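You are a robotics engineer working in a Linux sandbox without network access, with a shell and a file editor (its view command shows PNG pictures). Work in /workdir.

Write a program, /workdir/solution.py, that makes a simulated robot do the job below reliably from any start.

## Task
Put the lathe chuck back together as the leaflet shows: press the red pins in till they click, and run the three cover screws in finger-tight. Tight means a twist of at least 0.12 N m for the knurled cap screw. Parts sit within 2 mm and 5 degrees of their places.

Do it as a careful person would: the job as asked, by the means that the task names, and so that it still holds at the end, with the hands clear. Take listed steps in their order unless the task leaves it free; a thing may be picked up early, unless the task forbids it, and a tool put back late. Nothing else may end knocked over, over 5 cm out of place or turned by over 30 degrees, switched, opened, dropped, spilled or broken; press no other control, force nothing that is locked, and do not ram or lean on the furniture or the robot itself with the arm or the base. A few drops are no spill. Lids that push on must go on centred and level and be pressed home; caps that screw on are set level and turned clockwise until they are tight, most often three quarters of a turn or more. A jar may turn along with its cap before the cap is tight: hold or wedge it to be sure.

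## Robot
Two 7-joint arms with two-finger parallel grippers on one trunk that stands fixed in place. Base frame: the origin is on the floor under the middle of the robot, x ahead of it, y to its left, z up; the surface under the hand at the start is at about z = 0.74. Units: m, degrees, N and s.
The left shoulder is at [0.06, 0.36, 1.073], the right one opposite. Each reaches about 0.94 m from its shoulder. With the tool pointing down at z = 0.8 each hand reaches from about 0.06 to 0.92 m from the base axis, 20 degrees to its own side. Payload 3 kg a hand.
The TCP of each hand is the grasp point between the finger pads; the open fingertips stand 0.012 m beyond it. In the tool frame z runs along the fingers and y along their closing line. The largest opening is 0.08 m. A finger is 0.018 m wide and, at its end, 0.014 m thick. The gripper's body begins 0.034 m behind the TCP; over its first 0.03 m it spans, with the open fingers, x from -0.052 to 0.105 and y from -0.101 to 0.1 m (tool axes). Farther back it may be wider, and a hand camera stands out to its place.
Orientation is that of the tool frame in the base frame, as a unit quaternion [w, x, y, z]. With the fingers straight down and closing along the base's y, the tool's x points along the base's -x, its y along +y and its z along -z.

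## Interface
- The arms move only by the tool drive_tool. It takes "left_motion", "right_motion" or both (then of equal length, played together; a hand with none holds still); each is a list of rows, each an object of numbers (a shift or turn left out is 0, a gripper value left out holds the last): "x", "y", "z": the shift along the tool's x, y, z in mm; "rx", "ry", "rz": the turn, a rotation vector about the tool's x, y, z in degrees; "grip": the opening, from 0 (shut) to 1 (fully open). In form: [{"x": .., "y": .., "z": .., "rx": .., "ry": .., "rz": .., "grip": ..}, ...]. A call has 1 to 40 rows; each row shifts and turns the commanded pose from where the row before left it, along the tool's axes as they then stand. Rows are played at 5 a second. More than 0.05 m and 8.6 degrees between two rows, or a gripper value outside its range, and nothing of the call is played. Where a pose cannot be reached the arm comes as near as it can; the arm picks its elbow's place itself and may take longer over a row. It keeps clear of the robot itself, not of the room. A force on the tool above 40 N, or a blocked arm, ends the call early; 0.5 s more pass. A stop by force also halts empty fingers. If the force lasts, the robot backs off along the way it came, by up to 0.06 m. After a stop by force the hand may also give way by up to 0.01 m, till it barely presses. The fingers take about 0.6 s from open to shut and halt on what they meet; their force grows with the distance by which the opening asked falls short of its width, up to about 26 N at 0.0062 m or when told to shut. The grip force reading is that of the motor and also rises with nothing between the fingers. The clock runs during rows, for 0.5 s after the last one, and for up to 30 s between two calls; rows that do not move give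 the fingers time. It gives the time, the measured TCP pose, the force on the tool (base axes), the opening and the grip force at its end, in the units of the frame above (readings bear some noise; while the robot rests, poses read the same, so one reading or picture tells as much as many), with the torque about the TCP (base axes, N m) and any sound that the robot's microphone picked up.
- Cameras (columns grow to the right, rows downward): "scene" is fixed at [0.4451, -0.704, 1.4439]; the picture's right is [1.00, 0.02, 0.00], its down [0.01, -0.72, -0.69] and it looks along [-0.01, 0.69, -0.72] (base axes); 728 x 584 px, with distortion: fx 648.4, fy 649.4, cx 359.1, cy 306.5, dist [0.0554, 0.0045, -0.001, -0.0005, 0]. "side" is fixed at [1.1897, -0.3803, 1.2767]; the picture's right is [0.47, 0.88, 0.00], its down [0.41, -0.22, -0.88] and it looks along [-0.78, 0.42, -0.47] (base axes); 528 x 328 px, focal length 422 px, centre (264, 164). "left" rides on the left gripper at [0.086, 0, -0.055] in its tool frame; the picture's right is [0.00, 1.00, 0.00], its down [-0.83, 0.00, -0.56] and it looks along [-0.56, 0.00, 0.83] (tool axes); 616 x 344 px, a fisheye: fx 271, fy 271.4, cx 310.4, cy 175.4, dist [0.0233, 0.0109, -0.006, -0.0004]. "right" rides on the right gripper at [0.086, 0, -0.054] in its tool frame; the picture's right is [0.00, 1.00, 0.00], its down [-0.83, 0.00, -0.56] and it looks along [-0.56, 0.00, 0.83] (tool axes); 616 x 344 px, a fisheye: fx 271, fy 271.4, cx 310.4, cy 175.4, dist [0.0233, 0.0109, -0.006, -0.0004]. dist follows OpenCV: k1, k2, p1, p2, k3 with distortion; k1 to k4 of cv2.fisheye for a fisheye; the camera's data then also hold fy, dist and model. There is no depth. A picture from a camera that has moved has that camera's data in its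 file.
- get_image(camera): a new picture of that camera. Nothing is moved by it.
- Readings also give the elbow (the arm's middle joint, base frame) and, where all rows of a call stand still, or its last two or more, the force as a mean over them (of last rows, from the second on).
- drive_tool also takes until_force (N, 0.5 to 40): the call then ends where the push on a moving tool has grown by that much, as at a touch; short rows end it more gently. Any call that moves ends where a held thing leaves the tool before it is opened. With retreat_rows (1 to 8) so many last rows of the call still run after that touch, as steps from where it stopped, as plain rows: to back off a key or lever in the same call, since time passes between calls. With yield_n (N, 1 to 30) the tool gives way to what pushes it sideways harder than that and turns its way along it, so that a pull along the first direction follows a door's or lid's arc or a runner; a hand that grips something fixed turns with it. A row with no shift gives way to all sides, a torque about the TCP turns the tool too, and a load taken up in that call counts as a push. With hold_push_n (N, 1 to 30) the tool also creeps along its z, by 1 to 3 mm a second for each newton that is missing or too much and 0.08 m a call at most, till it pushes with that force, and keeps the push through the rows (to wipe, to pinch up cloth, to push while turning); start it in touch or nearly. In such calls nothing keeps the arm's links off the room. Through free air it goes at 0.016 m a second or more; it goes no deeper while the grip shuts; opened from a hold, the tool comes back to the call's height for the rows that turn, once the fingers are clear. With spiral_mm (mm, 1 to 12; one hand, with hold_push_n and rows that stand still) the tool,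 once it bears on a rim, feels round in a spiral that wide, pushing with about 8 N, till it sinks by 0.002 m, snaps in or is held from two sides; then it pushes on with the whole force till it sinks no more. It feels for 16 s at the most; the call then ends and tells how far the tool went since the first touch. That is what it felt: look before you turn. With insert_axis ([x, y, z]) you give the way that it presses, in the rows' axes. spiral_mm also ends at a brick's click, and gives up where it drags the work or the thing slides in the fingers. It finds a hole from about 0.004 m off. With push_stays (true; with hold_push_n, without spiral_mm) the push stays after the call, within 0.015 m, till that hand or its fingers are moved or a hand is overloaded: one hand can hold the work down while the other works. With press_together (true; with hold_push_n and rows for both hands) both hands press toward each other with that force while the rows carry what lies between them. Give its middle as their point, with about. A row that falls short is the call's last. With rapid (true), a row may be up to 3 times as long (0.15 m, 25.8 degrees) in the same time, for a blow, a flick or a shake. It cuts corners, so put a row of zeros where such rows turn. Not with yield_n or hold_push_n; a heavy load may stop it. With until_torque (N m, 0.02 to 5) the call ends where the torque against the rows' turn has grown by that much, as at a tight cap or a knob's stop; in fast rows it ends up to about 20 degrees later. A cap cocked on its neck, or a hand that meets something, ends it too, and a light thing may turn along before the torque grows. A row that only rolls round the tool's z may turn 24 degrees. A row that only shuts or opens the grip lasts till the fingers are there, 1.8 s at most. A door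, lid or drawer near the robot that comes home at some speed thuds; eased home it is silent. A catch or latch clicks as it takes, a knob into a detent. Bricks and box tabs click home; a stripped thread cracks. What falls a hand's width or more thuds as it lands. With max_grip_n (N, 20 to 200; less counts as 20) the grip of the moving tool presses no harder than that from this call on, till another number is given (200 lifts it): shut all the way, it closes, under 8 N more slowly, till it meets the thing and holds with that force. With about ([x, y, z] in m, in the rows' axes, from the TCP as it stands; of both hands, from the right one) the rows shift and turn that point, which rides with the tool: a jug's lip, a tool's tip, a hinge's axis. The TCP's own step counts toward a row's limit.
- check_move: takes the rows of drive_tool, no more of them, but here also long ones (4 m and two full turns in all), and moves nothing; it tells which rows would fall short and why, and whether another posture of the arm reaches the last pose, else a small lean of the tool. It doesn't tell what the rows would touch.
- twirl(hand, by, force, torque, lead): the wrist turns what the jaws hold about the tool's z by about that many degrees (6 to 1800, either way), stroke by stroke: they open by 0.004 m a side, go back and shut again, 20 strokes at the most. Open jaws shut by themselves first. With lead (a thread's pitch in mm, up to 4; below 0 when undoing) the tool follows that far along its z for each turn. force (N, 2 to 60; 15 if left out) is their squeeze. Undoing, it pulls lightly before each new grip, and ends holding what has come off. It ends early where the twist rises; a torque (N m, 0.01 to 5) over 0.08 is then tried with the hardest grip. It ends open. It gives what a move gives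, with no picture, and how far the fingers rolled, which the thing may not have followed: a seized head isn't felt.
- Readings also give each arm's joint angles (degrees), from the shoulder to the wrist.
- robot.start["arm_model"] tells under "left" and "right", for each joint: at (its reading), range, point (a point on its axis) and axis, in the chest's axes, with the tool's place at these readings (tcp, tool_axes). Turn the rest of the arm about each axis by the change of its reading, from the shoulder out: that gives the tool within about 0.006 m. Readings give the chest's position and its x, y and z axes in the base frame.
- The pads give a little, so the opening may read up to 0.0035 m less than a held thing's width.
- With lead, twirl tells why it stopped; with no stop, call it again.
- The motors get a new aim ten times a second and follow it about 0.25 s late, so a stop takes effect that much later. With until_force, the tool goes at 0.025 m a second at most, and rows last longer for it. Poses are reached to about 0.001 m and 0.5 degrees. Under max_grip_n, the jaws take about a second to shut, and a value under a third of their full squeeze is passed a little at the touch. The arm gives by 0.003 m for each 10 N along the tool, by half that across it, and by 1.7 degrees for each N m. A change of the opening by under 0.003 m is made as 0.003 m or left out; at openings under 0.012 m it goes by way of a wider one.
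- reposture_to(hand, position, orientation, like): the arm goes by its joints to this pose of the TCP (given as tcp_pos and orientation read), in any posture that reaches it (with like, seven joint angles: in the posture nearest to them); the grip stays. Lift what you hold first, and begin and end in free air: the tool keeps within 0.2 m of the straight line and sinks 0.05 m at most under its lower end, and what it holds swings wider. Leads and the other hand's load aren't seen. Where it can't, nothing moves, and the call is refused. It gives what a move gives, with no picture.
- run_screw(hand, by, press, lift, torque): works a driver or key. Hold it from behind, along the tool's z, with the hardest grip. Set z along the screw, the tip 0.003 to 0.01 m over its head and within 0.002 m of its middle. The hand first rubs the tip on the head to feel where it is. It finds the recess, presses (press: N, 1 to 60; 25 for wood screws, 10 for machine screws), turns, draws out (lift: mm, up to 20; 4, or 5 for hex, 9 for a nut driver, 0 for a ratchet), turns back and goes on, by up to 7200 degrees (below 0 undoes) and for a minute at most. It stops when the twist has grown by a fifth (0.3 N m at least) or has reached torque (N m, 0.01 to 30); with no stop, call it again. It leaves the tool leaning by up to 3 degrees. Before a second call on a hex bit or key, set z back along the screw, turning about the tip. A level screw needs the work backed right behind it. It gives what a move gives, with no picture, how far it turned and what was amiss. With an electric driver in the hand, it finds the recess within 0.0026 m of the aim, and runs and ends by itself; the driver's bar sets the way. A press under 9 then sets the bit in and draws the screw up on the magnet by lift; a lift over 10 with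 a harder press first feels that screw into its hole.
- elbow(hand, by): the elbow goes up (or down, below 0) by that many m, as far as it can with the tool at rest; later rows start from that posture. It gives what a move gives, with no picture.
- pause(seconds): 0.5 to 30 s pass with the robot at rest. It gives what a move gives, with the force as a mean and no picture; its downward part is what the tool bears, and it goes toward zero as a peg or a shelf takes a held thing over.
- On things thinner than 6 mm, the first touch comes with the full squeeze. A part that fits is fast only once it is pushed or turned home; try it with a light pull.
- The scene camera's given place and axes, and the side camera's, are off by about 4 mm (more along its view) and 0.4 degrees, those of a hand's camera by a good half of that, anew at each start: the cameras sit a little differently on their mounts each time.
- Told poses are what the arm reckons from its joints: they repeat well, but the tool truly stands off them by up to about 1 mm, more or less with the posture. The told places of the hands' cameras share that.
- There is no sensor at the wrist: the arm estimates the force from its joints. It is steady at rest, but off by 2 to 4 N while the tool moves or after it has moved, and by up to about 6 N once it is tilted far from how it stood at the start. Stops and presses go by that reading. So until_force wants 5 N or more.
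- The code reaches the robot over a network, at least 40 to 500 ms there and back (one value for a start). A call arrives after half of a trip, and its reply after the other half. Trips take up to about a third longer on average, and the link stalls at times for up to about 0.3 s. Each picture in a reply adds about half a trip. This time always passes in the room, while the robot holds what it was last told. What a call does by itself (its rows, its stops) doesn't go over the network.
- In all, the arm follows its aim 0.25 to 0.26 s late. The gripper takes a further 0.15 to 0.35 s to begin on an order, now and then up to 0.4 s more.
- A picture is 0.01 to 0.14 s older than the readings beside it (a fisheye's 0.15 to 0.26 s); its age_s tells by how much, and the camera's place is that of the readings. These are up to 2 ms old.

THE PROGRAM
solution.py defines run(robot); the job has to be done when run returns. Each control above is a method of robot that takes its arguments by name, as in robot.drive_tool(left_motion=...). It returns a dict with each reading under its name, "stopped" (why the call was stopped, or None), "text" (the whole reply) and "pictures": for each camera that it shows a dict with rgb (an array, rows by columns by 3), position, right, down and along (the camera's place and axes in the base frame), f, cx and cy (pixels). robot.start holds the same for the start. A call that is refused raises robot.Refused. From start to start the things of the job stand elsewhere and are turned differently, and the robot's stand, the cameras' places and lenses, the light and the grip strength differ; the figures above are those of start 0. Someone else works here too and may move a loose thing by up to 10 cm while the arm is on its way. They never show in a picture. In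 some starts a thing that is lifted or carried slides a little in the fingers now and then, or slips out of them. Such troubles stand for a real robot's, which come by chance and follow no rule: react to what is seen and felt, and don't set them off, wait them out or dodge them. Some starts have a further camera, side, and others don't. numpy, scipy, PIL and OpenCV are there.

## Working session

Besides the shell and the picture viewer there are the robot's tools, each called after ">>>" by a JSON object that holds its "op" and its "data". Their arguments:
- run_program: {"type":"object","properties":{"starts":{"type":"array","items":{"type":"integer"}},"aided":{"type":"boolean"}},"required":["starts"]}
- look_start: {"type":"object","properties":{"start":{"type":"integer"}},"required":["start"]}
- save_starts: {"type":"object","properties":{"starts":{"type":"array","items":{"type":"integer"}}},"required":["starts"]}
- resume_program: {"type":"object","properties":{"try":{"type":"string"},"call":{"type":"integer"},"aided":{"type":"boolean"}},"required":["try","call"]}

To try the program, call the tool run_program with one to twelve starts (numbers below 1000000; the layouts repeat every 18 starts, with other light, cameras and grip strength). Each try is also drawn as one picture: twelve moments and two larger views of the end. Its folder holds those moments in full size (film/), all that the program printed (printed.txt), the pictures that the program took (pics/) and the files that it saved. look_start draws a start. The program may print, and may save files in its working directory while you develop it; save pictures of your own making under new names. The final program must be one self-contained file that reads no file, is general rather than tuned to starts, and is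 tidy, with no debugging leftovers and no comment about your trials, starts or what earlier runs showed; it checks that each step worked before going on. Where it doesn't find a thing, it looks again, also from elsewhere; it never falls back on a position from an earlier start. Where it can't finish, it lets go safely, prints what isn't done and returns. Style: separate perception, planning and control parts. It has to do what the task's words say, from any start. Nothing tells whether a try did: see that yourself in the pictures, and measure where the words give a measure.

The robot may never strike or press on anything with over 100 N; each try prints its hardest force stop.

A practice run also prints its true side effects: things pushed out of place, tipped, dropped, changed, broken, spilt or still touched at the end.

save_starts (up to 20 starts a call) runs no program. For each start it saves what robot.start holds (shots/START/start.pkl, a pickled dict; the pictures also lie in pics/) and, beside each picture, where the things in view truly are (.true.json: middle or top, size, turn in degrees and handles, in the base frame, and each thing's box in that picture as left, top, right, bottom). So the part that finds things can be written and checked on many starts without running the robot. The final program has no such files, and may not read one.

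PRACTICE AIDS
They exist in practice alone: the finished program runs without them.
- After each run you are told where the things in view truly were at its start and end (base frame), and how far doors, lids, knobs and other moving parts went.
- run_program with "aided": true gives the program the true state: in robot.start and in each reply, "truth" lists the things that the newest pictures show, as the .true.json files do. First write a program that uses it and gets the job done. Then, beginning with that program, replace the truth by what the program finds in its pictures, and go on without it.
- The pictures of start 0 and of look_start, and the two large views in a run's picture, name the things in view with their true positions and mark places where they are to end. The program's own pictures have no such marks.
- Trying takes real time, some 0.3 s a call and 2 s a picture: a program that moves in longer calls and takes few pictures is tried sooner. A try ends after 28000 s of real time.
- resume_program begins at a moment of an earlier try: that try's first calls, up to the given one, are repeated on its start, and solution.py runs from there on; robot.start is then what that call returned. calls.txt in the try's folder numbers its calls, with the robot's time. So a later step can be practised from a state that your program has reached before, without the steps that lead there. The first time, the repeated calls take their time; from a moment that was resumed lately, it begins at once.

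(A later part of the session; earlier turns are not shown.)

>>> {"op": "run_program", "data": {"starts": [14412,14413,14414,14415,14416,14417,18003,18004,18005,18006,18007,18008]}}

```text
start 14412: the program ran to its end; ended at 1392 s after 723 calls; force stops 1, the hardest at 47 N; side effects: none; picture: runs/045_start14412/film.png
truly, at the start (base frame, m): scroll gear middle [0.513, 0.215, 0.752], turned 46.0 degrees; thrust ring middle [0.605, 0.358, 0.744], turned 116.0 degrees; back cover middle [0.519, 0.497, 0.75], turned -134.0 degrees; pinion middle [0.603, -0.128, 0.761], turned -89.0 degrees; pinion middle [0.604, -0.193, 0.761], turned -89.0 degrees; pinion middle [0.606, -0.258, 0.761], turned -89.0 degrees; retaining pin middle [0.429, 0.062, 0.746], turned -104.0 degrees; knurled cap screw middle [0.639, -0.039, 0.748], turned 101.0 degrees; retaining pin middle [0.831, -0.146, 0.746], turned -10.0 degrees; knurled cap screw middle [0.454, -0.268, 0.748], turned -169.0 degrees; retaining pin middle [0.713, -0.004, 0.746], turned 37.0 degrees; knurled cap screw middle [0.559, -0.046, 0.748], turned 122.0 degrees; parts block middle [0.648, -0.192, 0.749], turned -89.0 degrees; leaflet middle [0.93, 0.135, 0.873], turned -80.0 degrees
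truly, at the end (base frame, m): scroll gear middle [0.62, 0.1, 0.786], turned 49.0 degrees; thrust ring middle [0.62, 0.1, 0.802], turned 56.0 degrees; back cover middle [0.611, 0.1, 0.817], turned -90.0 degrees; pinion middle [0.669, 0.1, 0.794], turned 90.0 degrees; pinion middle [0.595, 0.143, 0.794], turned -150.0 degrees; pinion middle [0.595, 0.058, 0.794], turned -30.0 degrees; retaining pin middle [0.59, 0.152, 0.81], turned -59.0 degrees; knurled cap screw middle [0.65, 0.152, 0.813], turned -34.0 degrees; retaining pin middle [0.59, 0.048, 0.81], turned -67.0 degrees; knurled cap screw middle [0.65, 0.048, 0.813], turned -60.0 degrees; retaining pin middle [0.68, 0.1, 0.81], turned -81.0 degrees; knurled cap screw middle [0.56, 0.1, 0.813], turned -36.0 degrees
The chuck is together: the pins are pressed home and the screws are tight.

start 14413: the program ran to its end; ended at 1431 s after 710 calls; force stops 0; side effects: none; picture: runs/045_start14413/film.png
truly, at the start (base frame, m): scroll gear middle [0.664, 0.167, 0.752], turned -47.0 degrees; thrust ring middle [0.408, -0.017, 0.744], turned 104.0 degrees; back cover middle [0.573, 0.445, 0.75], turned -163.0 degrees; pinion middle [0.441, -0.168, 0.761], turned -71.0 degrees; pinion middle [0.462, -0.229, 0.761], turned -71.0 degrees; pinion middle [0.483, -0.291, 0.761], turned -71.0 degrees; retaining pin middle [0.525, 0.144, 0.746], turned 118.0 degrees; knurled cap screw middle [0.424, 0.064, 0.748], turned 119.0 degrees; retaining pin middle [0.525, -0.384, 0.746], turned -4.0 degrees; knurled cap screw middle [0.713, -0.02, 0.748], turned -80.0 degrees; retaining pin middle [0.503, -0.055, 0.746], turned -100.0 degrees; knurled cap screw middle [0.764, -0.233, 0.748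], turned -37.0 degrees; parts block middle [0.503, -0.215, 0.749], turned -71.0 degrees; leaflet middle [0.874, 0.053, 0.873], turned -88.0 degrees
truly, at the end (base frame, m): scroll gear middle [0.57, 0.05, 0.786], turned -21.0 degrees; thrust ring middle [0.57, 0.05, 0.802], turned 69.0 degrees; back cover middle [0.575, 0.057, 0.817], turned 150.0 degrees; pinion middle [0.545, 0.093, 0.794], turned -150.0 degrees; pinion middle [0.545, 0.008, 0.794], turned -30.0 degrees; pinion middle [0.619, 0.05, 0.794], turned 90.0 degrees; retaining pin middle [0.54, -0.002, 0.81], turned -145.0 degrees; knurled cap screw middle [0.51, 0.05, 0.813], turned -74.0 degrees; retaining pin middle [0.63, 0.05, 0.81], turned -57.0 degrees; knurled cap screw middle [0.6, -0.002, 0.813], turned -79.0 degrees; retaining pin middle [0.54, 0.102, 0.81], turned -142.0 degrees; knurled cap screw middle [0.6, 0.102, 0.813], turned -38.0 degrees; parts block middle [0.503, -0.215, 0.749], turned -71.0 degrees
Setback with the thrust ring: the thrust ring slipped out of the fingers.
Setback with the red pin: the red pin slipped out of the fingers.
The chuck is together: the pins are pressed home and the screws are tight.

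start 14414: the program ran to its end; ended at 1290 s after 688 calls; force stops 0; side effects: none; picture: runs/045_start14414/film.png
truly, at the start (base frame, m): scroll gear middle [0.642, 0.319, 0.752], turned 87.0 degrees; thrust ring middle [0.413, 0.273, 0.744], turned 6.0 degrees; back cover middle [0.62, 0.464, 0.75], turned -74.0 degrees; pinion middle [0.523, -0.11, 0.761], turned -83.0 degrees; pinion middle [0.531, -0.174, 0.761], turned -83.0 degrees; pinion middle [0.538, -0.239, 0.761], turned -83.0 degrees; retaining pin middle [0.588, 0.017, 0.746], turned -166.0 degrees; knurled cap screw middle [0.76, -0.039, 0.748], turned 141.0 degrees; retaining pin middle [0.463, 0.049, 0.746], turned 54.0 degrees; knurled cap screw middle [0.441, 0.101, 0.748], turned -127.0 degrees; retaining pin middle [0.812, -0.187, 0.746], turned 74.0 degrees; knurled cap screw middle [0.708, 0.041, 0.748], turned -8.0 degrees; parts block middle [0.574, -0.169, 0.749], turned -83.0 degrees
truly, at the end (base frame, m): thrust ring middle [0.57, 0.15, 0.802], turned 37.0 degrees; back cover middle [0.574, 0.158, 0.817], turned 150.0 degrees; pinion middle [0.545, 0.193, 0.794], turned -150.0 degrees; pinion middle [0.545, 0.108, 0.794], turned -30.0 degrees; pinion middle [0.619, 0.15, 0.794], turned 90.0 degrees; retaining pin middle [0.54, 0.202, 0.81], turned -158.0 degrees; knurled cap screw middle [0.6, 0.202, 0.813], turned -52.0 degrees; retaining pin middle [0.54, 0.098, 0.81], turned -97.0 degrees; knurled cap screw middle [0.51, 0.15, 0.813], turned -48.0 degrees; retaining pin middle [0.63, 0.15, 0.81], turned -161.0 degrees; knurled cap screw middle [0.6, 0.098, 0.813], turned -35.0 degrees
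The chuck is together: the pins are pressed home and the screws are tight.

start 14415: the program ran to its end; ended at 1268 s after 685 calls; force stops 1, the hardest at 40 N; side effects: none; picture: runs/045_start14415/film.png
truly, at the start (base frame, m): scroll gear middle [0.614, 0.106, 0.752], turned -73.0 degrees; thrust ring middle [0.397, 0.121, 0.744], turned -142.0 degrees; back cover middle [0.544, 0.352, 0.75], turned -150.0 degrees; pinion middle [0.507, -0.288, 0.761], turned -77.0 degrees; pinion middle [0.521, -0.351, 0.761], turned -77.0 degrees; pinion middle [0.536, -0.414, 0.761], turned -77.0 degrees; retaining pin middle [0.42, -0.131, 0.746], turned -148.0 degrees; knurled cap screw middle [0.42, 0.035, 0.748], turned 133.0 degrees; retaining pin middle [0.624, -0.216, 0.746], turned 46.0 degrees; knurled cap screw middle [0.707, -0.092, 0.748], turned -90.0 degrees; retaining pin middle [0.724, -0.36, 0.746], turned -8.0 degrees; knurled cap screw middle [0.532, -0.185, 0.748], turned -129.0 degrees; parts block middle [0.564, -0.341, 0.749], turned -77.0 degrees
truly, at the end (base frame, m): scroll gear middle [0.57, -0.05, 0.786], turned 71.0 degrees; thrust ring middle [0.57, -0.05, 0.802], turned -46.0 degrees; back cover middle [0.574, -0.043, 0.817], turned 150.0 degrees; pinion middle [0.545, -0.007, 0.794], turned -150.0 degrees; pinion middle [0.545, -0.092, 0.794], turned -30.0 degrees; pinion middle [0.619, -0.05, 0.794], turned 90.0 degrees; retaining pin middle [0.54, 0.002, 0.81], turned 116.0 degrees; knurled cap screw middle [0.6, 0.002, 0.813], turned -73.0 degrees; retaining pin middle [0.54, -0.102, 0.81], turned -112.0 degrees; knurled cap screw middle [0.6, -0.102, 0.813], turned -82.0 degrees; retaining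 pin middle [0.63, -0.05, 0.81], turned -122.0 degrees; knurled cap screw middle [0.51, -0.05, 0.813], turned -75.0 degrees; parts block middle [0.564, -0.341, 0.749], turned -77.0 degrees
The chuck is together: the pins are pressed home and the screws are tight.

start 14416: the program ran to its end; ended at 1519 s after 729 calls; force stops 0; side effects: none; picture: runs/045_start14416/film.png
truly, at the start (base frame, m): scroll gear middle [0.374, 0.214, 0.752], turned 164.0 degrees; thrust ring middle [0.44, 0.075, 0.744], turned 129.0 degrees; back cover middle [0.54, 0.408, 0.75], turned 23.0 degrees; pinion middle [0.503, -0.294, 0.761], turned -89.0 degrees; pinion middle [0.505, -0.359, 0.761], turned -89.0 degrees; pinion middle [0.507, -0.424, 0.761], turned -89.0 degrees; retaining pin middle [0.599, -0.062, 0.756], turned -70.0 degrees; knurled cap screw middle [0.75, -0.371, 0.748], turned -104.0 degrees; retaining pin middle [0.513, -0.468, 0.751], turned -129.0 degrees; knurled cap screw middle [0.647, -0.179, 0.748], turned 47.0 degrees; retaining pin middle [0.361, -0.279, 0.746], turned -71.0 degrees; knurled cap screw middle [0.34, -0.345, 0.748], turned 5.0 degrees; leaflet middle [0.821, -0.074, 0.873], turned -95.0 degrees; parts block middle [0.549, -0.358, 0.749], turned -89.0 degrees
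truly, at the end (base frame, m): scroll gear middle [0.52, -0.05, 0.786], turned 142.0 degrees; thrust ring middle [0.52, -0.05, 0.802], turned 9.0 degrees; back cover middle [0.524, -0.042, 0.817], turned 150.0 degrees; pinion middle [0.495, -0.007, 0.794], turned -150.0 degrees; pinion middle [0.495, -0.092, 0.794], turned -30.0 degrees; pinion middle [0.569, -0.05, 0.794], turned 90.0 degrees; retaining pin middle [0.49, 0.002, 0.81], turned 67.0 degrees; knurled cap screw middle [0.55, 0.002, 0.813], turned -61.0 degrees; retaining pin middle [0.58, -0.05, 0.81], turned -128.0 degrees; knurled cap screw middle [0.46, -0.05, 0.813], turned -57.0 degrees; retaining pin middle [0.49, -0.102, 0.81], turned 94.0 degrees; knurled cap screw middle [0.55, -0.102, 0.813], turned -87.0 degrees; parts block middle [0.549, -0.358, 0.749], turned -88.0 degrees
The chuck is together: the pins are pressed home and the screws are tight.

start 14417: the program ran to its end; ended at 1591 s after 741 calls; force stops 2, the hardest at 51 N; side effects: none; picture: runs/045_start14417/film.png
truly, at the start (base frame, m): scroll gear middle [0.475, 0.179, 0.752], turned 161.0 degrees; thrust ring middle [0.343, 0.122, 0.744], turned 105.0 degrees; back cover middle [0.489, 0.4, 0.75], turned -12.0 degrees; pinion middle [0.487, -0.141, 0.761], turned -98.0 degrees; pinion middle [0.478, -0.205, 0.761], turned -98.0 degrees; pinion middle [0.469, -0.27, 0.761], turned -98.0 degrees; retaining pin middle [0.488, -0.366, 0.746], turned -54.0 degrees; knurled cap screw middle [0.337, -0.004, 0.748], turned -72.0 degrees; retaining pin middle [0.385, -0.169, 0.746], turned -177.0 degrees; knurled cap screw middle [0.424, -0.469, 0.748], turned -165.0 degrees; retaining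 pin middle [0.308, -0.256, 0.746], turned -99.0 degrees; knurled cap screw middle [0.535, -0.375, 0.748], turned -58.0 degrees; leaflet middle [0.756, -0.036, 0.873], turned -97.0 degrees; parts block middle [0.521, -0.211, 0.749], turned -98.0 degrees; spray bottle middle [1.03, 0.0, 0.985], turned -180.0 degrees; spray bottle trigger middle [1.067, 0.0, 1.075], turned to -0.0 degrees (shut 0.0, open 20.0)
truly, at the end (base frame, m): scroll gear middle [0.47, 0.0, 0.786], turned 67.0 degrees; thrust ring middle [0.47, 0.0, 0.802], turned 163.0 degrees; back cover middle [0.461, 0.0, 0.817], turned -90.0 degrees; pinion middle [0.445, 0.043, 0.794], turned -150.0 degrees; pinion middle [0.445, -0.042, 0.794], turned -30.0 degrees; pinion middle [0.519, 0.0, 0.794], turned 90.0 degrees; retaining pin middle [0.53, 0.0, 0.81], turned 62.0 degrees; knurled cap screw middle [0.41, 0.0, 0.813], turned -59.0 degrees; retaining pin middle [0.44, 0.052, 0.811], turned -151.0 degrees; knurled cap screw middle [0.5, 0.052, 0.813], turned -165.0 degrees; retaining pin middle [0.44, -0.052, 0.81], turned 36.0 degrees; knurled cap screw middle [0.5, -0.052, 0.813], turned -74.0 degrees; parts block middle [0.521, -0.211, 0.749], turned -98.0 degrees
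truly, parts that move: spray bottle trigger turns from 0 (shut) to 20 (open) degrees: -0 at the start, -0 to -0 on the way, -0 at the end
Setback with the screw: it is not where it was seen.
The chuck is together: the pins are pressed home and the screws are tight.

start 18003: the program ran to its end; ended at 1480 s after 682 calls; force stops 3, the hardest at 44 N; side effects: none; picture: runs/045_start18003/film.png
truly, at the start (base frame, m): scroll gear middle [0.558, 0.192, 0.752], turned 62.0 degrees; thrust ring middle [0.303, 0.059, 0.744], turned -169.0 degrees; back cover middle [0.433, 0.389, 0.75], turned -172.0 degrees; pinion middle [0.45, -0.155, 0.761], turned -90.0 degrees; pinion middle [0.45, -0.22, 0.761], turned -90.0 degrees; pinion middle [0.45, -0.285, 0.761], turned -90.0 degrees; retaining pin middle [0.343, -0.259, 0.746], turned -94.0 degrees; knurled cap screw middle [0.467, -0.366, 0.748], turned -84.0 degrees; retaining pin middle [0.587, -0.07, 0.746], turned 143.0 degrees; knurled cap screw middle [0.326, -0.085, 0.748], turned -101.0 degrees; retaining pin middle [0.312, -0.15, 0.746], turned -56.0 degrees; knurled cap screw middle [0.62, 0.03, 0.748], turned -130.0 degrees; leaflet middle [0.767, 0.131, 0.873], turned -92.0 degrees; parts block middle [0.494, -0.22, 0.749], turned -90.0 degrees
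truly, at the end (base frame, m): scroll gear middle [0.47, 0.05, 0.786], turned 37.0 degrees; thrust ring middle [0.47, 0.05, 0.802], turned -110.0 degrees; back cover middle [0.474, 0.057, 0.817], turned 151.0 degrees; pinion middle [0.519, 0.05, 0.794], turned 90.0 degrees; pinion middle [0.445, 0.093, 0.794], turned -150.0 degrees; pinion middle [0.446, 0.008, 0.794], turned -30.0 degrees; retaining pin middle [0.44, -0.002, 0.81], turned 109.0 degrees; knurled cap screw middle [0.5, -0.002, 0.813], turned -74.0 degrees; retaining pin middle [0.53, 0.05, 0.81], turned -112.0 degrees; knurled cap screw middle [0.41, 0.05, 0.813], turned -82.0 degrees; retaining pin middle [0.44, 0.102, 0.81], turned 94.0 degrees; knurled cap screw middle [0.5, 0.102, 0.813], turned -50.0 degrees; parts block middle [0.494, -0.22, 0.749], turned -90.0 degrees
The chuck is together: the pins are pressed home and the screws are tight.

start 18004: the program ran to its end; ended at 1121 s after 457 calls; force stops 4, the hardest at 82 N; side effects: none; picture: runs/045_start18004/film.png
truly, at the start (base frame, m): scroll gear middle [0.475, 0.141, 0.752], turned -11.0 degrees; thrust ring middle [0.39, -0.046, 0.744], turned -42.0 degrees; back cover middle [0.701, 0.335, 0.75], turned -33.0 degrees; pinion middle [0.52, -0.19, 0.761], turned -91.0 degrees; pinion middle [0.519, -0.255, 0.761], turned -91.0 degrees; pinion middle [0.518, -0.32, 0.761], turned -91.0 degrees; retaining pin middle [0.68, -0.283, 0.746], turned -80.0 degrees; knurled cap screw middle [0.382, -0.191, 0.748], turned 141.0 degrees; retaining pin middle [0.469, -0.087, 0.746], turned 176.0 degrees; knurled cap screw middle [0.776, -0.301, 0.748], turned -125.0 degrees; retaining pin middle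 [0.503, -0.402, 0.746], turned -103.0 degrees; knurled cap screw middle [0.723, -0.382, 0.748], turned -119.0 degrees; parts block middle [0.563, -0.256, 0.749], turned -91.0 degrees; leaflet middle [0.836, -0.014, 0.873], turned -92.0 degrees
truly, at the end (base frame, m): scroll gear middle [0.57, 0.0, 0.786], turned -18.0 degrees; thrust ring middle [0.57, 0.0, 0.802], turned 81.0 degrees; back cover middle [0.701, 0.335, 0.75], turned -33.0 degrees; pinion middle [0.545, 0.043, 0.794], turned -150.0 degrees; pinion middle [0.545, -0.042, 0.794], turned -30.0 degrees; pinion middle [0.619, 0.0, 0.794], turned 90.0 degrees; retaining pin middle [0.54, -0.052, 0.81], turned 120.0 degrees; knurled cap screw middle [0.382, -0.191, 0.748], turned 141.0 degrees; retaining pin middle [0.54, 0.052, 0.81], turned -59.0 degrees; knurled cap screw middle [0.776, -0.301, 0.748], turned -125.0 degrees; retaining pin middle [0.63, 0.0, 0.813], turned 119.0 degrees; knurled cap screw middle [0.723, -0.382, 0.748], turned -119.0 degrees; parts block middle [0.563, -0.256, 0.749], turned -91.0 degrees
Setback with the red pin: it does not click down.
Setback with the red pin: it does not stand in its hole.
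Setback with the red pin: it does not stand in its hole.
Setback with the red pin: it does not stand in its hole.
Setback with the red pin: it does not stand in its hole.
Setback with the red pin: it does not stand in its hole.
Setback with the red pin: it does not stand in its hole.
Setback with the red pin: it does not stand in its hole.
Setback with the red pin: it does not stand in its hole.
Setback with the red pin: it does not stand in its hole.
Setback with the red pin: it does not stand in its hole.
Not done: the red pin at 240 degrees round the chuck.
Not done: the cover at 60 degrees round the chuck.
Not done: the screw at 60 degrees round the chuck.
Not done: the screw at 180 degrees round the chuck.
Not done: the screw at 300 degrees round the chuck.

start 18005: the program ran to its end; ended at 1420 s after 759 calls; force stops 2, the hardest at 40 N; side effects: none; picture: runs/045_start18005/film.png
truly, at the start (base frame, m): scroll gear middle [0.325, 0.02, 0.752], turned -155.0 degrees; thrust ring middle [0.442, 0.186, 0.744], turned -177.0 degrees; back cover middle [0.476, 0.33, 0.75], turned -179.0 degrees; pinion middle [0.427, -0.3, 0.761], turned -85.0 degrees; pinion middle [0.432, -0.365, 0.761], turned -85.0 degrees; pinion middle [0.438, -0.429, 0.761], turned -85.0 degrees; retaining pin middle [0.551, -0.171, 0.746], turned -47.0 degrees; knurled cap screw middle [0.313, -0.33, 0.748], turned -13.0 degrees; retaining pin middle [0.307, -0.119, 0.746], turned -26.0 degrees; knurled cap screw middle [0.589, -0.398, 0.747], turned 28.0 degrees; retaining pin middle [0.353, -0.13, 0.746], turned 165.0 degrees; knurled cap screw middle [0.675, -0.242, 0.748], turned 79.0 degrees; leaflet middle [0.707, 0.027, 0.873], turned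 -82.0 degrees; parts block middle [0.476, -0.361, 0.749], turned -85.0 degrees
truly, at the end (base frame, m): scroll gear middle [0.47, -0.05, 0.786], turned 20.0 degrees; thrust ring middle [0.47, -0.05, 0.802], turned 94.0 degrees; back cover middle [0.475, -0.042, 0.817], turned 150.0 degrees; pinion middle [0.519, -0.05, 0.794], turned 90.0 degrees; pinion middle [0.445, -0.007, 0.794], turned -150.0 degrees; pinion middle [0.445, -0.092, 0.794], turned -30.0 degrees; retaining pin middle [0.44, 0.002, 0.81], turned -108.0 degrees; knurled cap screw middle [0.41, -0.05, 0.813], turned -97.0 degrees; retaining pin middle [0.44, -0.102, 0.81], turned 61.0 degrees; knurled cap screw middle [0.5, -0.102, 0.813], turned 63.0 degrees; retaining pin middle [0.53, -0.05, 0.81], turned -89.0 degrees; knurled cap screw middle [0.5, 0.002, 0.813], turned -84.0 degrees; parts block middle [0.476, -0.361, 0.749], turned -85.0 degrees
Setback with the scroll gear: it has been moved.
The chuck is together: the pins are pressed home and the screws are tight.

start 18006: the program ran to its end; ended at 1846 s after 793 calls; force stops 1, the hardest at 55 N; side effects: none; picture: runs/045_start18006/film.png
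truly, at the start (base frame, m): scroll gear middle [0.678, 0.209, 0.752], turned 56.0 degrees; thrust ring middle [0.487, 0.233, 0.744], turned -150.0 degrees; back cover middle [0.663, 0.407, 0.75], turned 126.0 degrees; pinion middle [0.618, -0.155, 0.761], turned -92.0 degrees; pinion middle [0.616, -0.22, 0.761], turned -92.0 degrees; pinion middle [0.614, -0.285, 0.761], turned -92.0 degrees; retaining pin middle [0.457, 0.046, 0.746], turned -94.0 degrees; knurled cap screw middle [0.741, 0.017, 0.748], turned -176.0 degrees; retaining pin middle [0.522, -0.179, 0.746], turned 140.0 degrees; knurled cap screw middle [0.879, -0.324, 0.748], turned 141.0 degrees; retaining pin middle [0.771, -0.073, 0.746], turned -10.0 degrees; knurled cap screw middle [0.7, -0.079, 0.748], turned 57.0 degrees; parts block middle [0.66, -0.221, 0.749], turned -92.0 degrees
truly, at the end (base frame, m): scroll gear middle [0.62, 0.05, 0.786], turned 23.0 degrees; thrust ring middle [0.62, 0.05, 0.802], turned -1.0 degrees; back cover middle [0.625, 0.057, 0.817], turned 150.0 degrees; pinion middle [0.669, 0.05, 0.794], turned 90.0 degrees; pinion middle [0.595, 0.093, 0.794], turned -149.0 degrees; pinion middle [0.596, 0.008, 0.794], turned -29.0 degrees; retaining pin middle [0.68, 0.05, 0.81], turned -36.0 degrees; knurled cap screw middle [0.65, 0.102, 0.813], turned -57.0 degrees; retaining pin middle [0.59, -0.002, 0.81], turned -57.0 degrees; knurled cap screw middle [0.65, -0.002, 0.813], turned -73.0 degrees; retaining pin middle [0.59, 0.102, 0.81], turned 111.0 degrees; knurled cap screw middle [0.56, 0.05, 0.813], turned -72.0 degrees
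The chuck is together: the pins are pressed home and the screws are tight.

start 18007: the program ran to its end; ended at 2634 s after 1024 calls; force stops 0; side effects: none; picture: runs/045_start18007/film.png
truly, at the start (base frame, m): scroll gear middle [0.568, 0.301, 0.752], turned -74.0 degrees; thrust ring middle [0.347, 0.107, 0.744], turned -62.0 degrees; back cover middle [0.371, 0.348, 0.75], turned -1.0 degrees; pinion middle [0.41, -0.178, 0.761], turned -88.0 degrees; pinion middle [0.412, -0.243, 0.761], turned -88.0 degrees; pinion middle [0.415, -0.308, 0.761], turned -88.0 degrees; retaining pin middle [0.428, -0.073, 0.756], turned -101.0 degrees; knurled cap screw middle [0.584, -0.09, 0.748], turned 49.0 degrees; retaining pin middle [0.476, 0.135, 0.746], turned 0.0 degrees; knurled cap screw middle [0.384, -0.09, 0.748], turned 41.0 degrees; retaining pin middle [0.609, 0.053, 0.746], turned -157.0 degrees; knurled cap screw middle [0.578, -0.14, 0.748], turned -51.0 degrees; leaflet middle [0.759, 0.119, 0.873], turned -95.0 degrees; parts block middle [0.456, -0.241, 0.749], turned -88.0 degrees; sponge middle [1.025, 0.115, 0.866]; felt oil dauber middle [1.03, 0.31, 0.896], turned 90.0 degrees
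truly, at the end (base frame, m): scroll gear middle [0.47, 0.0, 0.786], turned 81.0 degrees; thrust ring middle [0.47, 0.0, 0.802], turned -57.0 degrees; back cover middle [0.371, 0.348, 0.75], turned -1.0 degrees; pinion middle [0.504, 0.244, 0.749], turned -96.0 degrees; pinion middle [0.58, -0.25, 0.749], turned 60.0 degrees; pinion middle [0.415, -0.308, 0.761], turned -88.0 degrees; retaining pin middle [0.428, -0.073, 0.756], turned -101.0 degrees; knurled cap screw middle [0.584, -0.09, 0.748], turned 49.0 degrees; retaining pin middle [0.476, 0.135, 0.746], turned 0.0 degrees; knurled cap screw middle [0.374, -0.072, 0.747], turned -142.0 degrees; retaining pin middle [0.609, 0.053, 0.746], turned -157.0 degrees; knurled cap screw middle [0.578, -0.14, 0.748], turned -51.0 degrees; parts block middle [0.456, -0.241, 0.749], turned -88.0 degrees
py/_core/_methods.py:144: RuntimeWarning: invalid value encountered in scalar divide
  ret = ret.dtype.type(ret / rcount)
Setback with the pinion: it cannot be made out in the fingers.
Setback with the pinion: it has been moved.
Setback with the pinion: it has been moved.
Setback with the pinion: no hand can get at the pinion.
Setback with the pinion: it is not where it was seen.
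Setback with the pinion: it cannot be made out in the fingers.
Setback with the pinion: it is not where it was seen.
Setback with the pinion: it has been moved.
Setback with the pinion: it is not where it was seen.
Setback with the pinion: it has been moved.
Setback with the pinion: it has been moved.
Setback with the pinion: no hand can get at the pinion.
Setback with the pinion: it is not where it was seen.
Setback with the pinion: it is not where it was seen.
Setback with the pinion: it is not where it was seen.
Setback with the pinion: it is not where it was seen.
Setback with the pinion: it is not where it was seen.
Setback with the pinion: it has been moved.
Setback with the pinion: it cannot be made out in the fingers.
Setback with the pinion: it has been moved.
Setback with the pinion: it is not where it was seen.
Setback with the pinion: it is not where it was seen.
Setback with the pinion: no hand can get at the pinion.
Setback with the pinion: the pinion slipped out of the fingers.
Setback with the pinion: it has been moved.
Setback with the pinion: no hand can get at the pinion.
Setback with the pinion: it cannot be made out in the fingers.
Setback while clearing the hands: the pinion slipped out of the fingers.
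Setback with the pinion: it is not where it was seen.
Setback with the pinion: it has been moved.
Setback with the pinion: the pinion slipped out of the fingers.
Setback with the pinion: no hand can get at the pinion.
Setback with the pinion: the fingers met something on the way down.
Setback with the pinion: the pinion slipped out of the fingers.
Not done: the pinion at 0 degrees round the chuck.
Not done: the pinion at 120 degrees round the chuck.
Not done: the pinion at 240 degrees round the chuck.
Not done: the red pin at 0 degrees round the chuck.
Not done: the red pin at 120 degrees round the chuck.
Not done: the red pin at 240 degrees round the chuck.
Not done: the cover at 60 degrees round the chuck.
Not done: the screw at 60 degrees round the chuck.
Not done: the screw at 180 degrees round the chuck.
Not done: the screw at 300 degrees round the chuck.

start 18008: the program ran to its end; ended at 1168 s after 612 calls; force stops 1, the hardest at 47 N; side effects: none; picture: runs/045_start18008/film.png
truly, at the start (base frame, m): scroll gear middle [0.487, 0.28, 0.752], turned 111.0 degrees; thrust ring middle [0.293, 0.288, 0.744], turned -18.0 degrees; back cover middle [0.396, 0.47, 0.75], turned -69.0 degrees; pinion middle [0.42, -0.122, 0.761], turned -90.0 degrees; pinion middle [0.421, -0.187, 0.761], turned -90.0 degrees; pinion middle [0.421, -0.252, 0.761], turned -90.0 degrees; retaining pin middle [0.327, 0.023, 0.746], turned -71.0 degrees; knurled cap screw middle [0.593, -0.115, 0.748], turned -149.0 degrees; retaining pin middle [0.584, -0.071, 0.746], turned 150.0 degrees; knurled cap screw middle [0.47, -0.033, 0.748], turned -127.0 degrees; retaining pin middle [0.333, 0.116, 0.746], turned -140.0 degrees; knurled cap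 screw middle [0.618, -0.194, 0.748], turned 91.0 degrees; parts block middle [0.464, -0.187, 0.749], turned -90.0 degrees; leaflet middle [0.767, 0.171, 0.873], turned -89.0 degrees
truly, at the end (base frame, m): scroll gear middle [0.47, 0.1, 0.786], turned -98.0 degrees; thrust ring middle [0.47, 0.1, 0.802], turned -22.0 degrees; back cover middle [0.474, 0.093, 0.817], turned 30.0 degrees; pinion middle [0.519, 0.1, 0.794], turned 90.0 degrees; pinion middle [0.445, 0.143, 0.794], turned -150.0 degrees; pinion middle [0.446, 0.058, 0.794], turned -30.0 degrees; retaining pin middle [0.44, 0.152, 0.81], turned -132.0 degrees; knurled cap screw middle [0.41, 0.1, 0.813], turned -61.0 degrees; retaining pin middle [0.44, 0.048, 0.81], turned 93.0 degrees; knurled cap screw middle [0.5, 0.152, 0.813], turned -46.0 degrees; retaining pin middle [0.53, 0.1, 0.81], turned 89.0 degrees; knurled cap screw middle [0.5, 0.048, 0.813], turned -58.0 degrees; parts block middle [0.464, -0.187, 0.749], turned -90.0 degrees
truly, parts that move: spray bottle trigger turns from 0 (shut) to 20 (open) degrees: -0 at the start, -0 to -0 on the way, -0 at the end
The chuck is together: the pins are pressed home and the screws are tight.
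```

```bash
cd /workdir; for s in 18004 18007; do ls runs/045_start$s/pics | grep png | wc -l; done; ls runs/045_start18007/pics | grep png | head -70 | tr '\n' ' '; echo; awk '$2>330 && $2<720' runs/045_start18004/calls.txt | awk '{printf "%s:%s:%s ", $1,$2,substr($4,1,3)} END {print ""}' | fold -w 220
```

```text
65
357
000_left.png 000_right.png 000_scene.png 000_side.png 004_left.png 007_left.png 011_right.png 013_right.png 016_right.png 018_right.png 025_left.png 027_left.png 031_right.png 034_right.png 037_right.png 039_right.png 043_left.png 046_left.png 048_left.png 051_left.png 055_left.png 060_left.png 062_left.png 066_right.png 069_right.png 073_left.png 075_left.png 079_left.png 088_left.png 1002_right.png 1006_right.png 1011_right.png 1019_left.png 1021_left.png 1025_right.png 1027_right.png 1029_right.png 102_left.png 1031_right.png 1034_left.png 1037_left.png 1039_left.png 1041_left.png 1044_right.png 1046_right.png 1049_right.png 104_left.png 1053_right.png 1057_left.png 1061_left.png 1079_left.png 1081_left.png 1085_left.png 108_left.png 116_left.png 126_right.png 128_right.png 132_right.png 140_right.png 153_right.png 156_right.png 159_right.png 163_left.png 166_left.png 170_right.png 172_right.png 175_right.png 177_right.png 181_right.png 184_left.png 
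152:330.8:dri 153:331.2:get 154:334.7:dri 155:340.3:rep 156:340.6:get 157:343.2:dri 158:345.5:dri 159:347.0:dri 160:348.3:dri 161:351.1:che 162:359.3:dri 163:360.8:dri 164:364.4:rep 165:366.2:dri 166:366.6:get 167:368.4:
dri 168:371.1:dri 169:372.6:dri 170:374.1:dri 171:375.9:dri 172:380.9:dri 173:385.8:rep 174:386.9:che 175:392.7:dri 176:393.1:get 177:394.6:dri 178:395.8:dri 179:398.1:dri 180:399.7:dri 181:401.2:dri 182:402.5:dri 183:40
3.9:dri 184:406.0:dri 185:407.7:dri 186:409.0:dri 187:415.0:dri 188:416.3:dri 189:419.1:dri 190:420.7:dri 191:422.0:dri 192:423.2:dri 193:424.7:dri 194:427.6:rep 195:429.4:dri 196:432.8:rep 197:433.2:get 198:435.9:dri 19
9:437.6:dri 200:440.9:rep 201:442.6:dri 202:443.0:get 203:446.8:dri 204:448.7:dri 205:451.1:rep 206:453.0:dri 207:453.3:get 208:456.0:dri 209:458.1:dri 210:459.5:dri 211:461.0:dri 212:463.7:che 213:470.6:dri 214:471.8:dr
i 215:473.3:dri 216:476.9:rep 217:478.8:dri 218:479.1:get 219:480.9:dri 220:483.7:dri 221:485.1:dri 222:486.6:dri 223:488.4:dri 224:491.2:dri 225:492.9:dri 226:498.3:rep 227:500.6:che 228:506.4:dri 229:506.8:get 230:508.
3:dri 231:509.6:dri 232:510.8:dri 233:512.9:dri 234:514.8:dri 235:516.0:dri 236:517.3:dri 237:518.8:dri 238:521.0:dri 239:522.8:dri 240:524.1:dri 241:529.6:dri 242:530.9:dri 243:533.4:dri 244:535.1:dri 245:536.4:dri 246:
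540.1:dri 247:541.4:dri 248:543.8:dri 249:545.4:dri 250:546.7:dri 251:549.6:dri 252:550.9:dri 253:552.2:dri 254:555.3:dri 255:557.0:dri 256:558.3:dri 257:559.6:dri 258:561.0:dri 259:564.5:rep 260:566.1:dri 261:568.9:rep 
262:569.2:get 263:572.9:rep 264:573.2:get 265:576.8:dri 266:581.2:rep 267:581.6:get 268:584.2:dri 269:586.5:dri 270:588.0:dri 271:589.4:dri 272:590.6:che 273:596.7:dri 274:598.0:dri 275:601.6:rep 276:603.6:dri 277:604.0:
get 278:605.8:dri 279:608.3:dri 280:609.7:dri 281:611.2:dri 282:613.1:dri 283:615.7:dri 284:619.8:rep 285:621.8:che 286:627.9:dri 287:628.2:get 288:629.7:dri 289:631.0:dri 290:632.3:dri 291:634.4:dri 292:636.1:dri 293:63
7.4:dri 294:638.7:dri 295:640.0:dri 296:642.0:dri 297:643.9:dri 298:645.2:dri 299:650.7:dri 300:652.0:dri 301:654.2:dri 302:656.0:dri 303:657.2:dri 304:660.9:dri 305:662.2:dri 306:664.3:dri 307:666.1:dri 308:667.3:dri 30
9:670.2:dri 310:671.5:dri 311:673.1:dri 312:675.5:dri 313:677.3:dri 314:678.5:dri 315:681.0:dri 316:682.2:dri 317:683.4:dri 318:686.1:dri 319:687.9:dri 320:689.2:dri 321:690.5:dri 322:692.0:dri 323:695.6:rep 324:699.0:re
p 325:700.4:dri 326:703.2:dri 327:705.0:dri 328:706.2:dri 329:707.5:dri 330:709.1:dri 331:712.2:rep 332:714.0:dri 333:718.0:rep 334:718.4:get 
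```

View /workdir/runs/045_start18007/film.png

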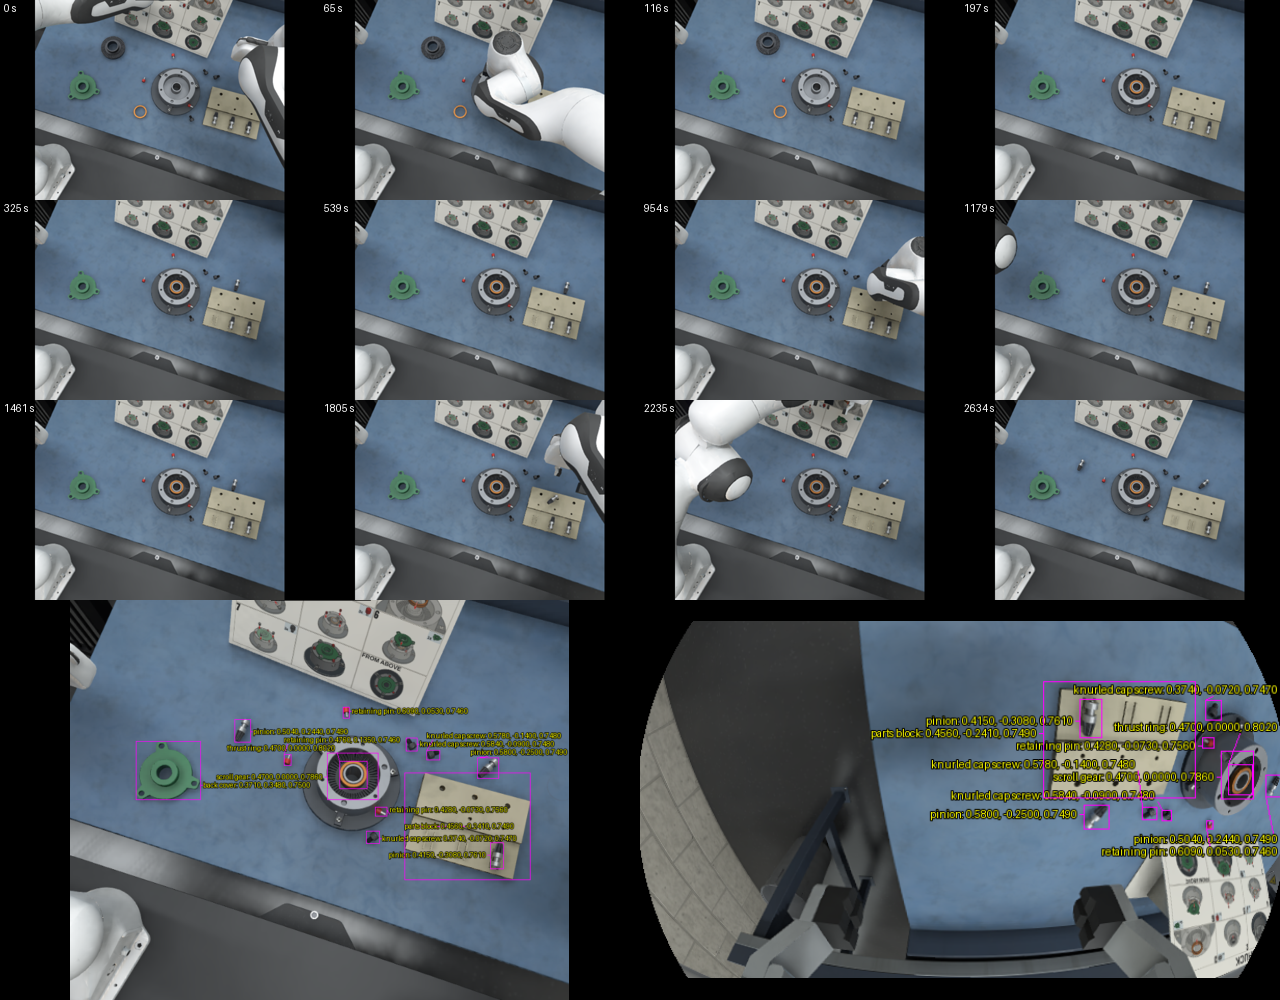

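```bash
cd /workdir && cat src/c_fit.py
```

```text
# ======================================================================================================
# Perception: pictures, and fitting a known shape to their edges
# ======================================================================================================

def tone_of(rgb):
    logs = np.log(rgb + 6)
    return np.stack([logs[..., 0] - logs[..., 1], logs[..., 2] - logs[..., 1], logs.mean(-1)], -1)


def blocked_by_boxes(boxes, eye, targets):
    """Whether the way from the eye to each target leads through one of the boxes."""
    crossings = (boxes - eye) / ((targets - eye)[:, None, None, :] + 1e-9)
    enter, leave = crossings.min(2).max(-1), crossings.max(2).min(-1)
    return ((enter < leave) & (enter < 0.99) & (leave > 0)).any(1)


class View:
    """A picture from a hand's fisheye camera, with the poses of camera and tool when it was taken."""

    def __init__(self, picture, tool, mount, opening):
        self.tool, self.mount, self.opening = tool, mount, opening
        self.focal = np.array([picture["f"], picture.get("fy", picture["f"])])
        self.centre, self.distortion = np.array([picture["cx"], picture["cy"]]) - 0.5, picture.get("dist", [0] * 4)
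        self.rgb = cv2.GaussianBlur(np.asarray(picture["rgb"], np.float32), (0, 0), 0.6)
        self.size = np.array(self.rgb.shape[1::-1])

    @property
    def pose(self):
        return self.tool @ self.mount

    def from_tool(self):
        """The same picture, with the tool's frame in place of the base frame."""
        view = copy.copy(self)
        view.tool = frame()
        return view

    def project(self, points):
        local = apply(inverse(self.pose), points)
        off_axis = np.hypot(local[..., 0], local[..., 1]) + 1e-9
        angle = np.minimum(np.arctan2(off_axis, local[..., 2]), 1.4)
        bent = angle * np.polyval(np.r_[self.distortion[3::-1], 1], angle ** 2)
        return self.centre + self.focal * local[..., :2] * (bent / off_axis)[..., None]

    def in_picture(self, pixels):
        inside = (pixels > 3).all(-1) & (pixels < self.size - [4, 22]).all(-1)
        return inside & (np.linalg.norm((pixels - self.centre) / self.focal, axis=-1) < 1.08)

    def sees(self, points):
        seen = self.in_picture(self.project(points))
        if self.opening is None:
            return seen
        return seen & ~blocked_by_boxes(finger_boxes(self.opening), place(self.mount),
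                                        apply(inverse(self.tool), points))

    def sample(self, pixels, image=None):
        pixels = np.asarray(pixels, np.float32)
        return cv2.remap(self.rgb if image is None else image, pixels[..., 0], pixels[..., 1], cv2.INTER_LINEAR,
                         borderMode=cv2.BORDER_REPLICATE)


Matches = namedtuple("Matches", "view point pixel normal weight strength")
# The score (0 to 1) tells how well a shape's edges fit on average; the evidence also counts how many are seen.
Fit = namedtuple("Fit", "pose score evidence")


def edge_strength(edges, contrast, inner, outer):
    """How much a contrast between these colours counts as each of the edges (along the first axis)."""
    step, agreement = tone_of(inner) - tone_of(outer), []
    for tint, sign in ((edges.inside, 1), (edges.outside, -1)):
        along = sign * (step * TINTS[tint][:, None]).sum(-1)
        agreement.append(np.clip(np.where((tint == STEEL)[:, None], np.abs(along), along), 0, 1))
    crease = (edges.inside == edges.outside)[:, None]
    return contrast / (contrast + 0.15) * np.where(crease, 0.45, 0.15 + 0.85 * np.maximum(*agreement))


def contrast_of(step, inner, outer):
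    return np.linalg.norm(step, axis=-1) / (np.linalg.norm(inner + outer, axis=-1) / 2 + 60)


def match_edges(shape, pose, view, reach):
    """For each visible edge point, the likeliest edge in the picture within about `reach` pixels across it."""
    edges = shape.outline(apply(inverse(pose), place(view.pose)))
    edges = chosen(edges, view.sees(apply(pose, edges.point)))
    if len(edges.point) < 3:
        return None
    pixel, ahead, outside = (view.project(apply(pose, edges.point + 0.2 * step))
                             for step in (0, edges.tangent, edges.outward))
    normal = unit(ahead - pixel) @ [[0, 1], [-1, 0]]
    normal *= np.sign(((outside - pixel) * normal).sum(1))[:, None]
    half = int(5 * reach) + 5
    offsets = np.arange(-half, half + 1) / 2
    colour = view.sample(pixel[:, None] + offsets[:, None] * normal[:, None])
    contrast = contrast_of(colour[:, 6:-2] - colour[:, 2:-6], colour[:, :-8], colour[:, 8:])
    strength, offsets = edge_strength(edges, contrast, colour[:, :-8], colour[:, 8:]), offsets[4:-4]
    before, here, after = contrast[:, :-2], contrast[:, 1:-1], contrast[:, 2:]
    merit = strength[:, 1:-1] * (here >= before) * (here >= after) * np.exp(-0.5 * (offsets[1:-1] / reach) ** 2)
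    best = np.arange(len(pixel)), merit.argmax(1)
    between = 0.25 * (before - after)[best] / ((before + after - 2 * here)[best] - 1e-9)
    found = pixel + (offsets[1:-1][best[1]] + np.clip(between, -0.25, 0.25))[:, None] * normal
    crease = edges.inside == edges.outside
    return Matches(view, edges.point, found, normal, merit[best] ** 2, merit[best] / np.where(crease, 0.6, 1))


def scan(shape, views, pose, shifts):
    """A rough score of the shape's outline for each of many shifts of this pose."""
    score = np.zeros(len(shifts))
    for view in views:
        edges = shape.outline(apply(inverse(pose), place(view.pose)))
        inner, outer = (view.sample(view.project(apply(pose, edges.point + side * edges.outward)[:, None] + shifts))
                        for side in (-1.7, 1.7))
        score += edge_strength(edges, contrast_of(inner - outer, inner, outer), inner, outer).mean(0)
    return score


def fit_shape(shape, views, guess, spread, reaches=(5, 3, 1.5, 1.2), pivot=frame()):
    """Moves the shape from its guessed pose onto the edges in the views. `spread` says how far it may be off along
    and about the axes of `pivot`, a pose in the shape's frame."""
    def posed(values):
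        return guess @ pivot @ motion(values * spread) @ inverse(pivot)

    spread, state = np.asarray(spread, float), np.zeros(6)
    for reach in reaches:
        matches = [m for m in (match_edges(shape, posed(state), view, reach) for view in views) if m]
        if not matches:
            return Fit(guess, 0.0, 0.0)
        weight = np.concatenate([m.weight for m in matches])
        for _ in range(3):
            poses = posed(state + 1e-3 * np.vstack([np.zeros(6), np.eye(6)]))
            error = np.hstack([((m.view.project(apply(poses, m.point)) - m.pixel) * m.normal).sum(-1)
                               for m in matches])
            slope = (error[1:] - error[0]) / 1e-3
            trust = 1.5 * weight / (1 + (error[0] / (0.5 * reach)) ** 2)
            state -= np.linalg.solve(slope * trust @ slope.T + np.eye(6), slope * trust @ error[0] + state)
    strength = np.concatenate([m.strength for m in matches])
    return Fit(posed(state), strength.mean(), (strength - 0.1).sum())


def best_fit(shape, views, guesses, spread, reach=5, pivot=frame()):
    """Tries many guesses roughly, and refines the three best."""
    rough = [fit_shape(shape, views, guess, spread, (reach, reach / 2, 1.5), pivot) for guess in guesses]
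    fits = [fit_shape(shape, views, fit.pose, spread, (2.5, 1.5, 1.2, 1.2), pivot)
            for fit in sorted(rough, key=lambda fit: -fit.score)[:3]]
    return max(fits, key=lambda fit: fit.score)


def calibrate_mount(views):
    """The camera's true pose on the hand, from where the finger pads appear in pictures with the jaws open."""
    views, told = [view.from_tool() for view in views], views[0].mount
    for view in views:
        view.opening = None
    along, across = combinations((-2.5, 0, 2.5), (-2.5, 0, 2.5))
    fit = best_fit(pad_shape(FULL_OPENING, told), views, told @ shift(along, across), (2, 2, 2, 0.15, 0.15, 0.15))
    return fit._replace(pose=told @ inverse(fit.pose) @ told)
```

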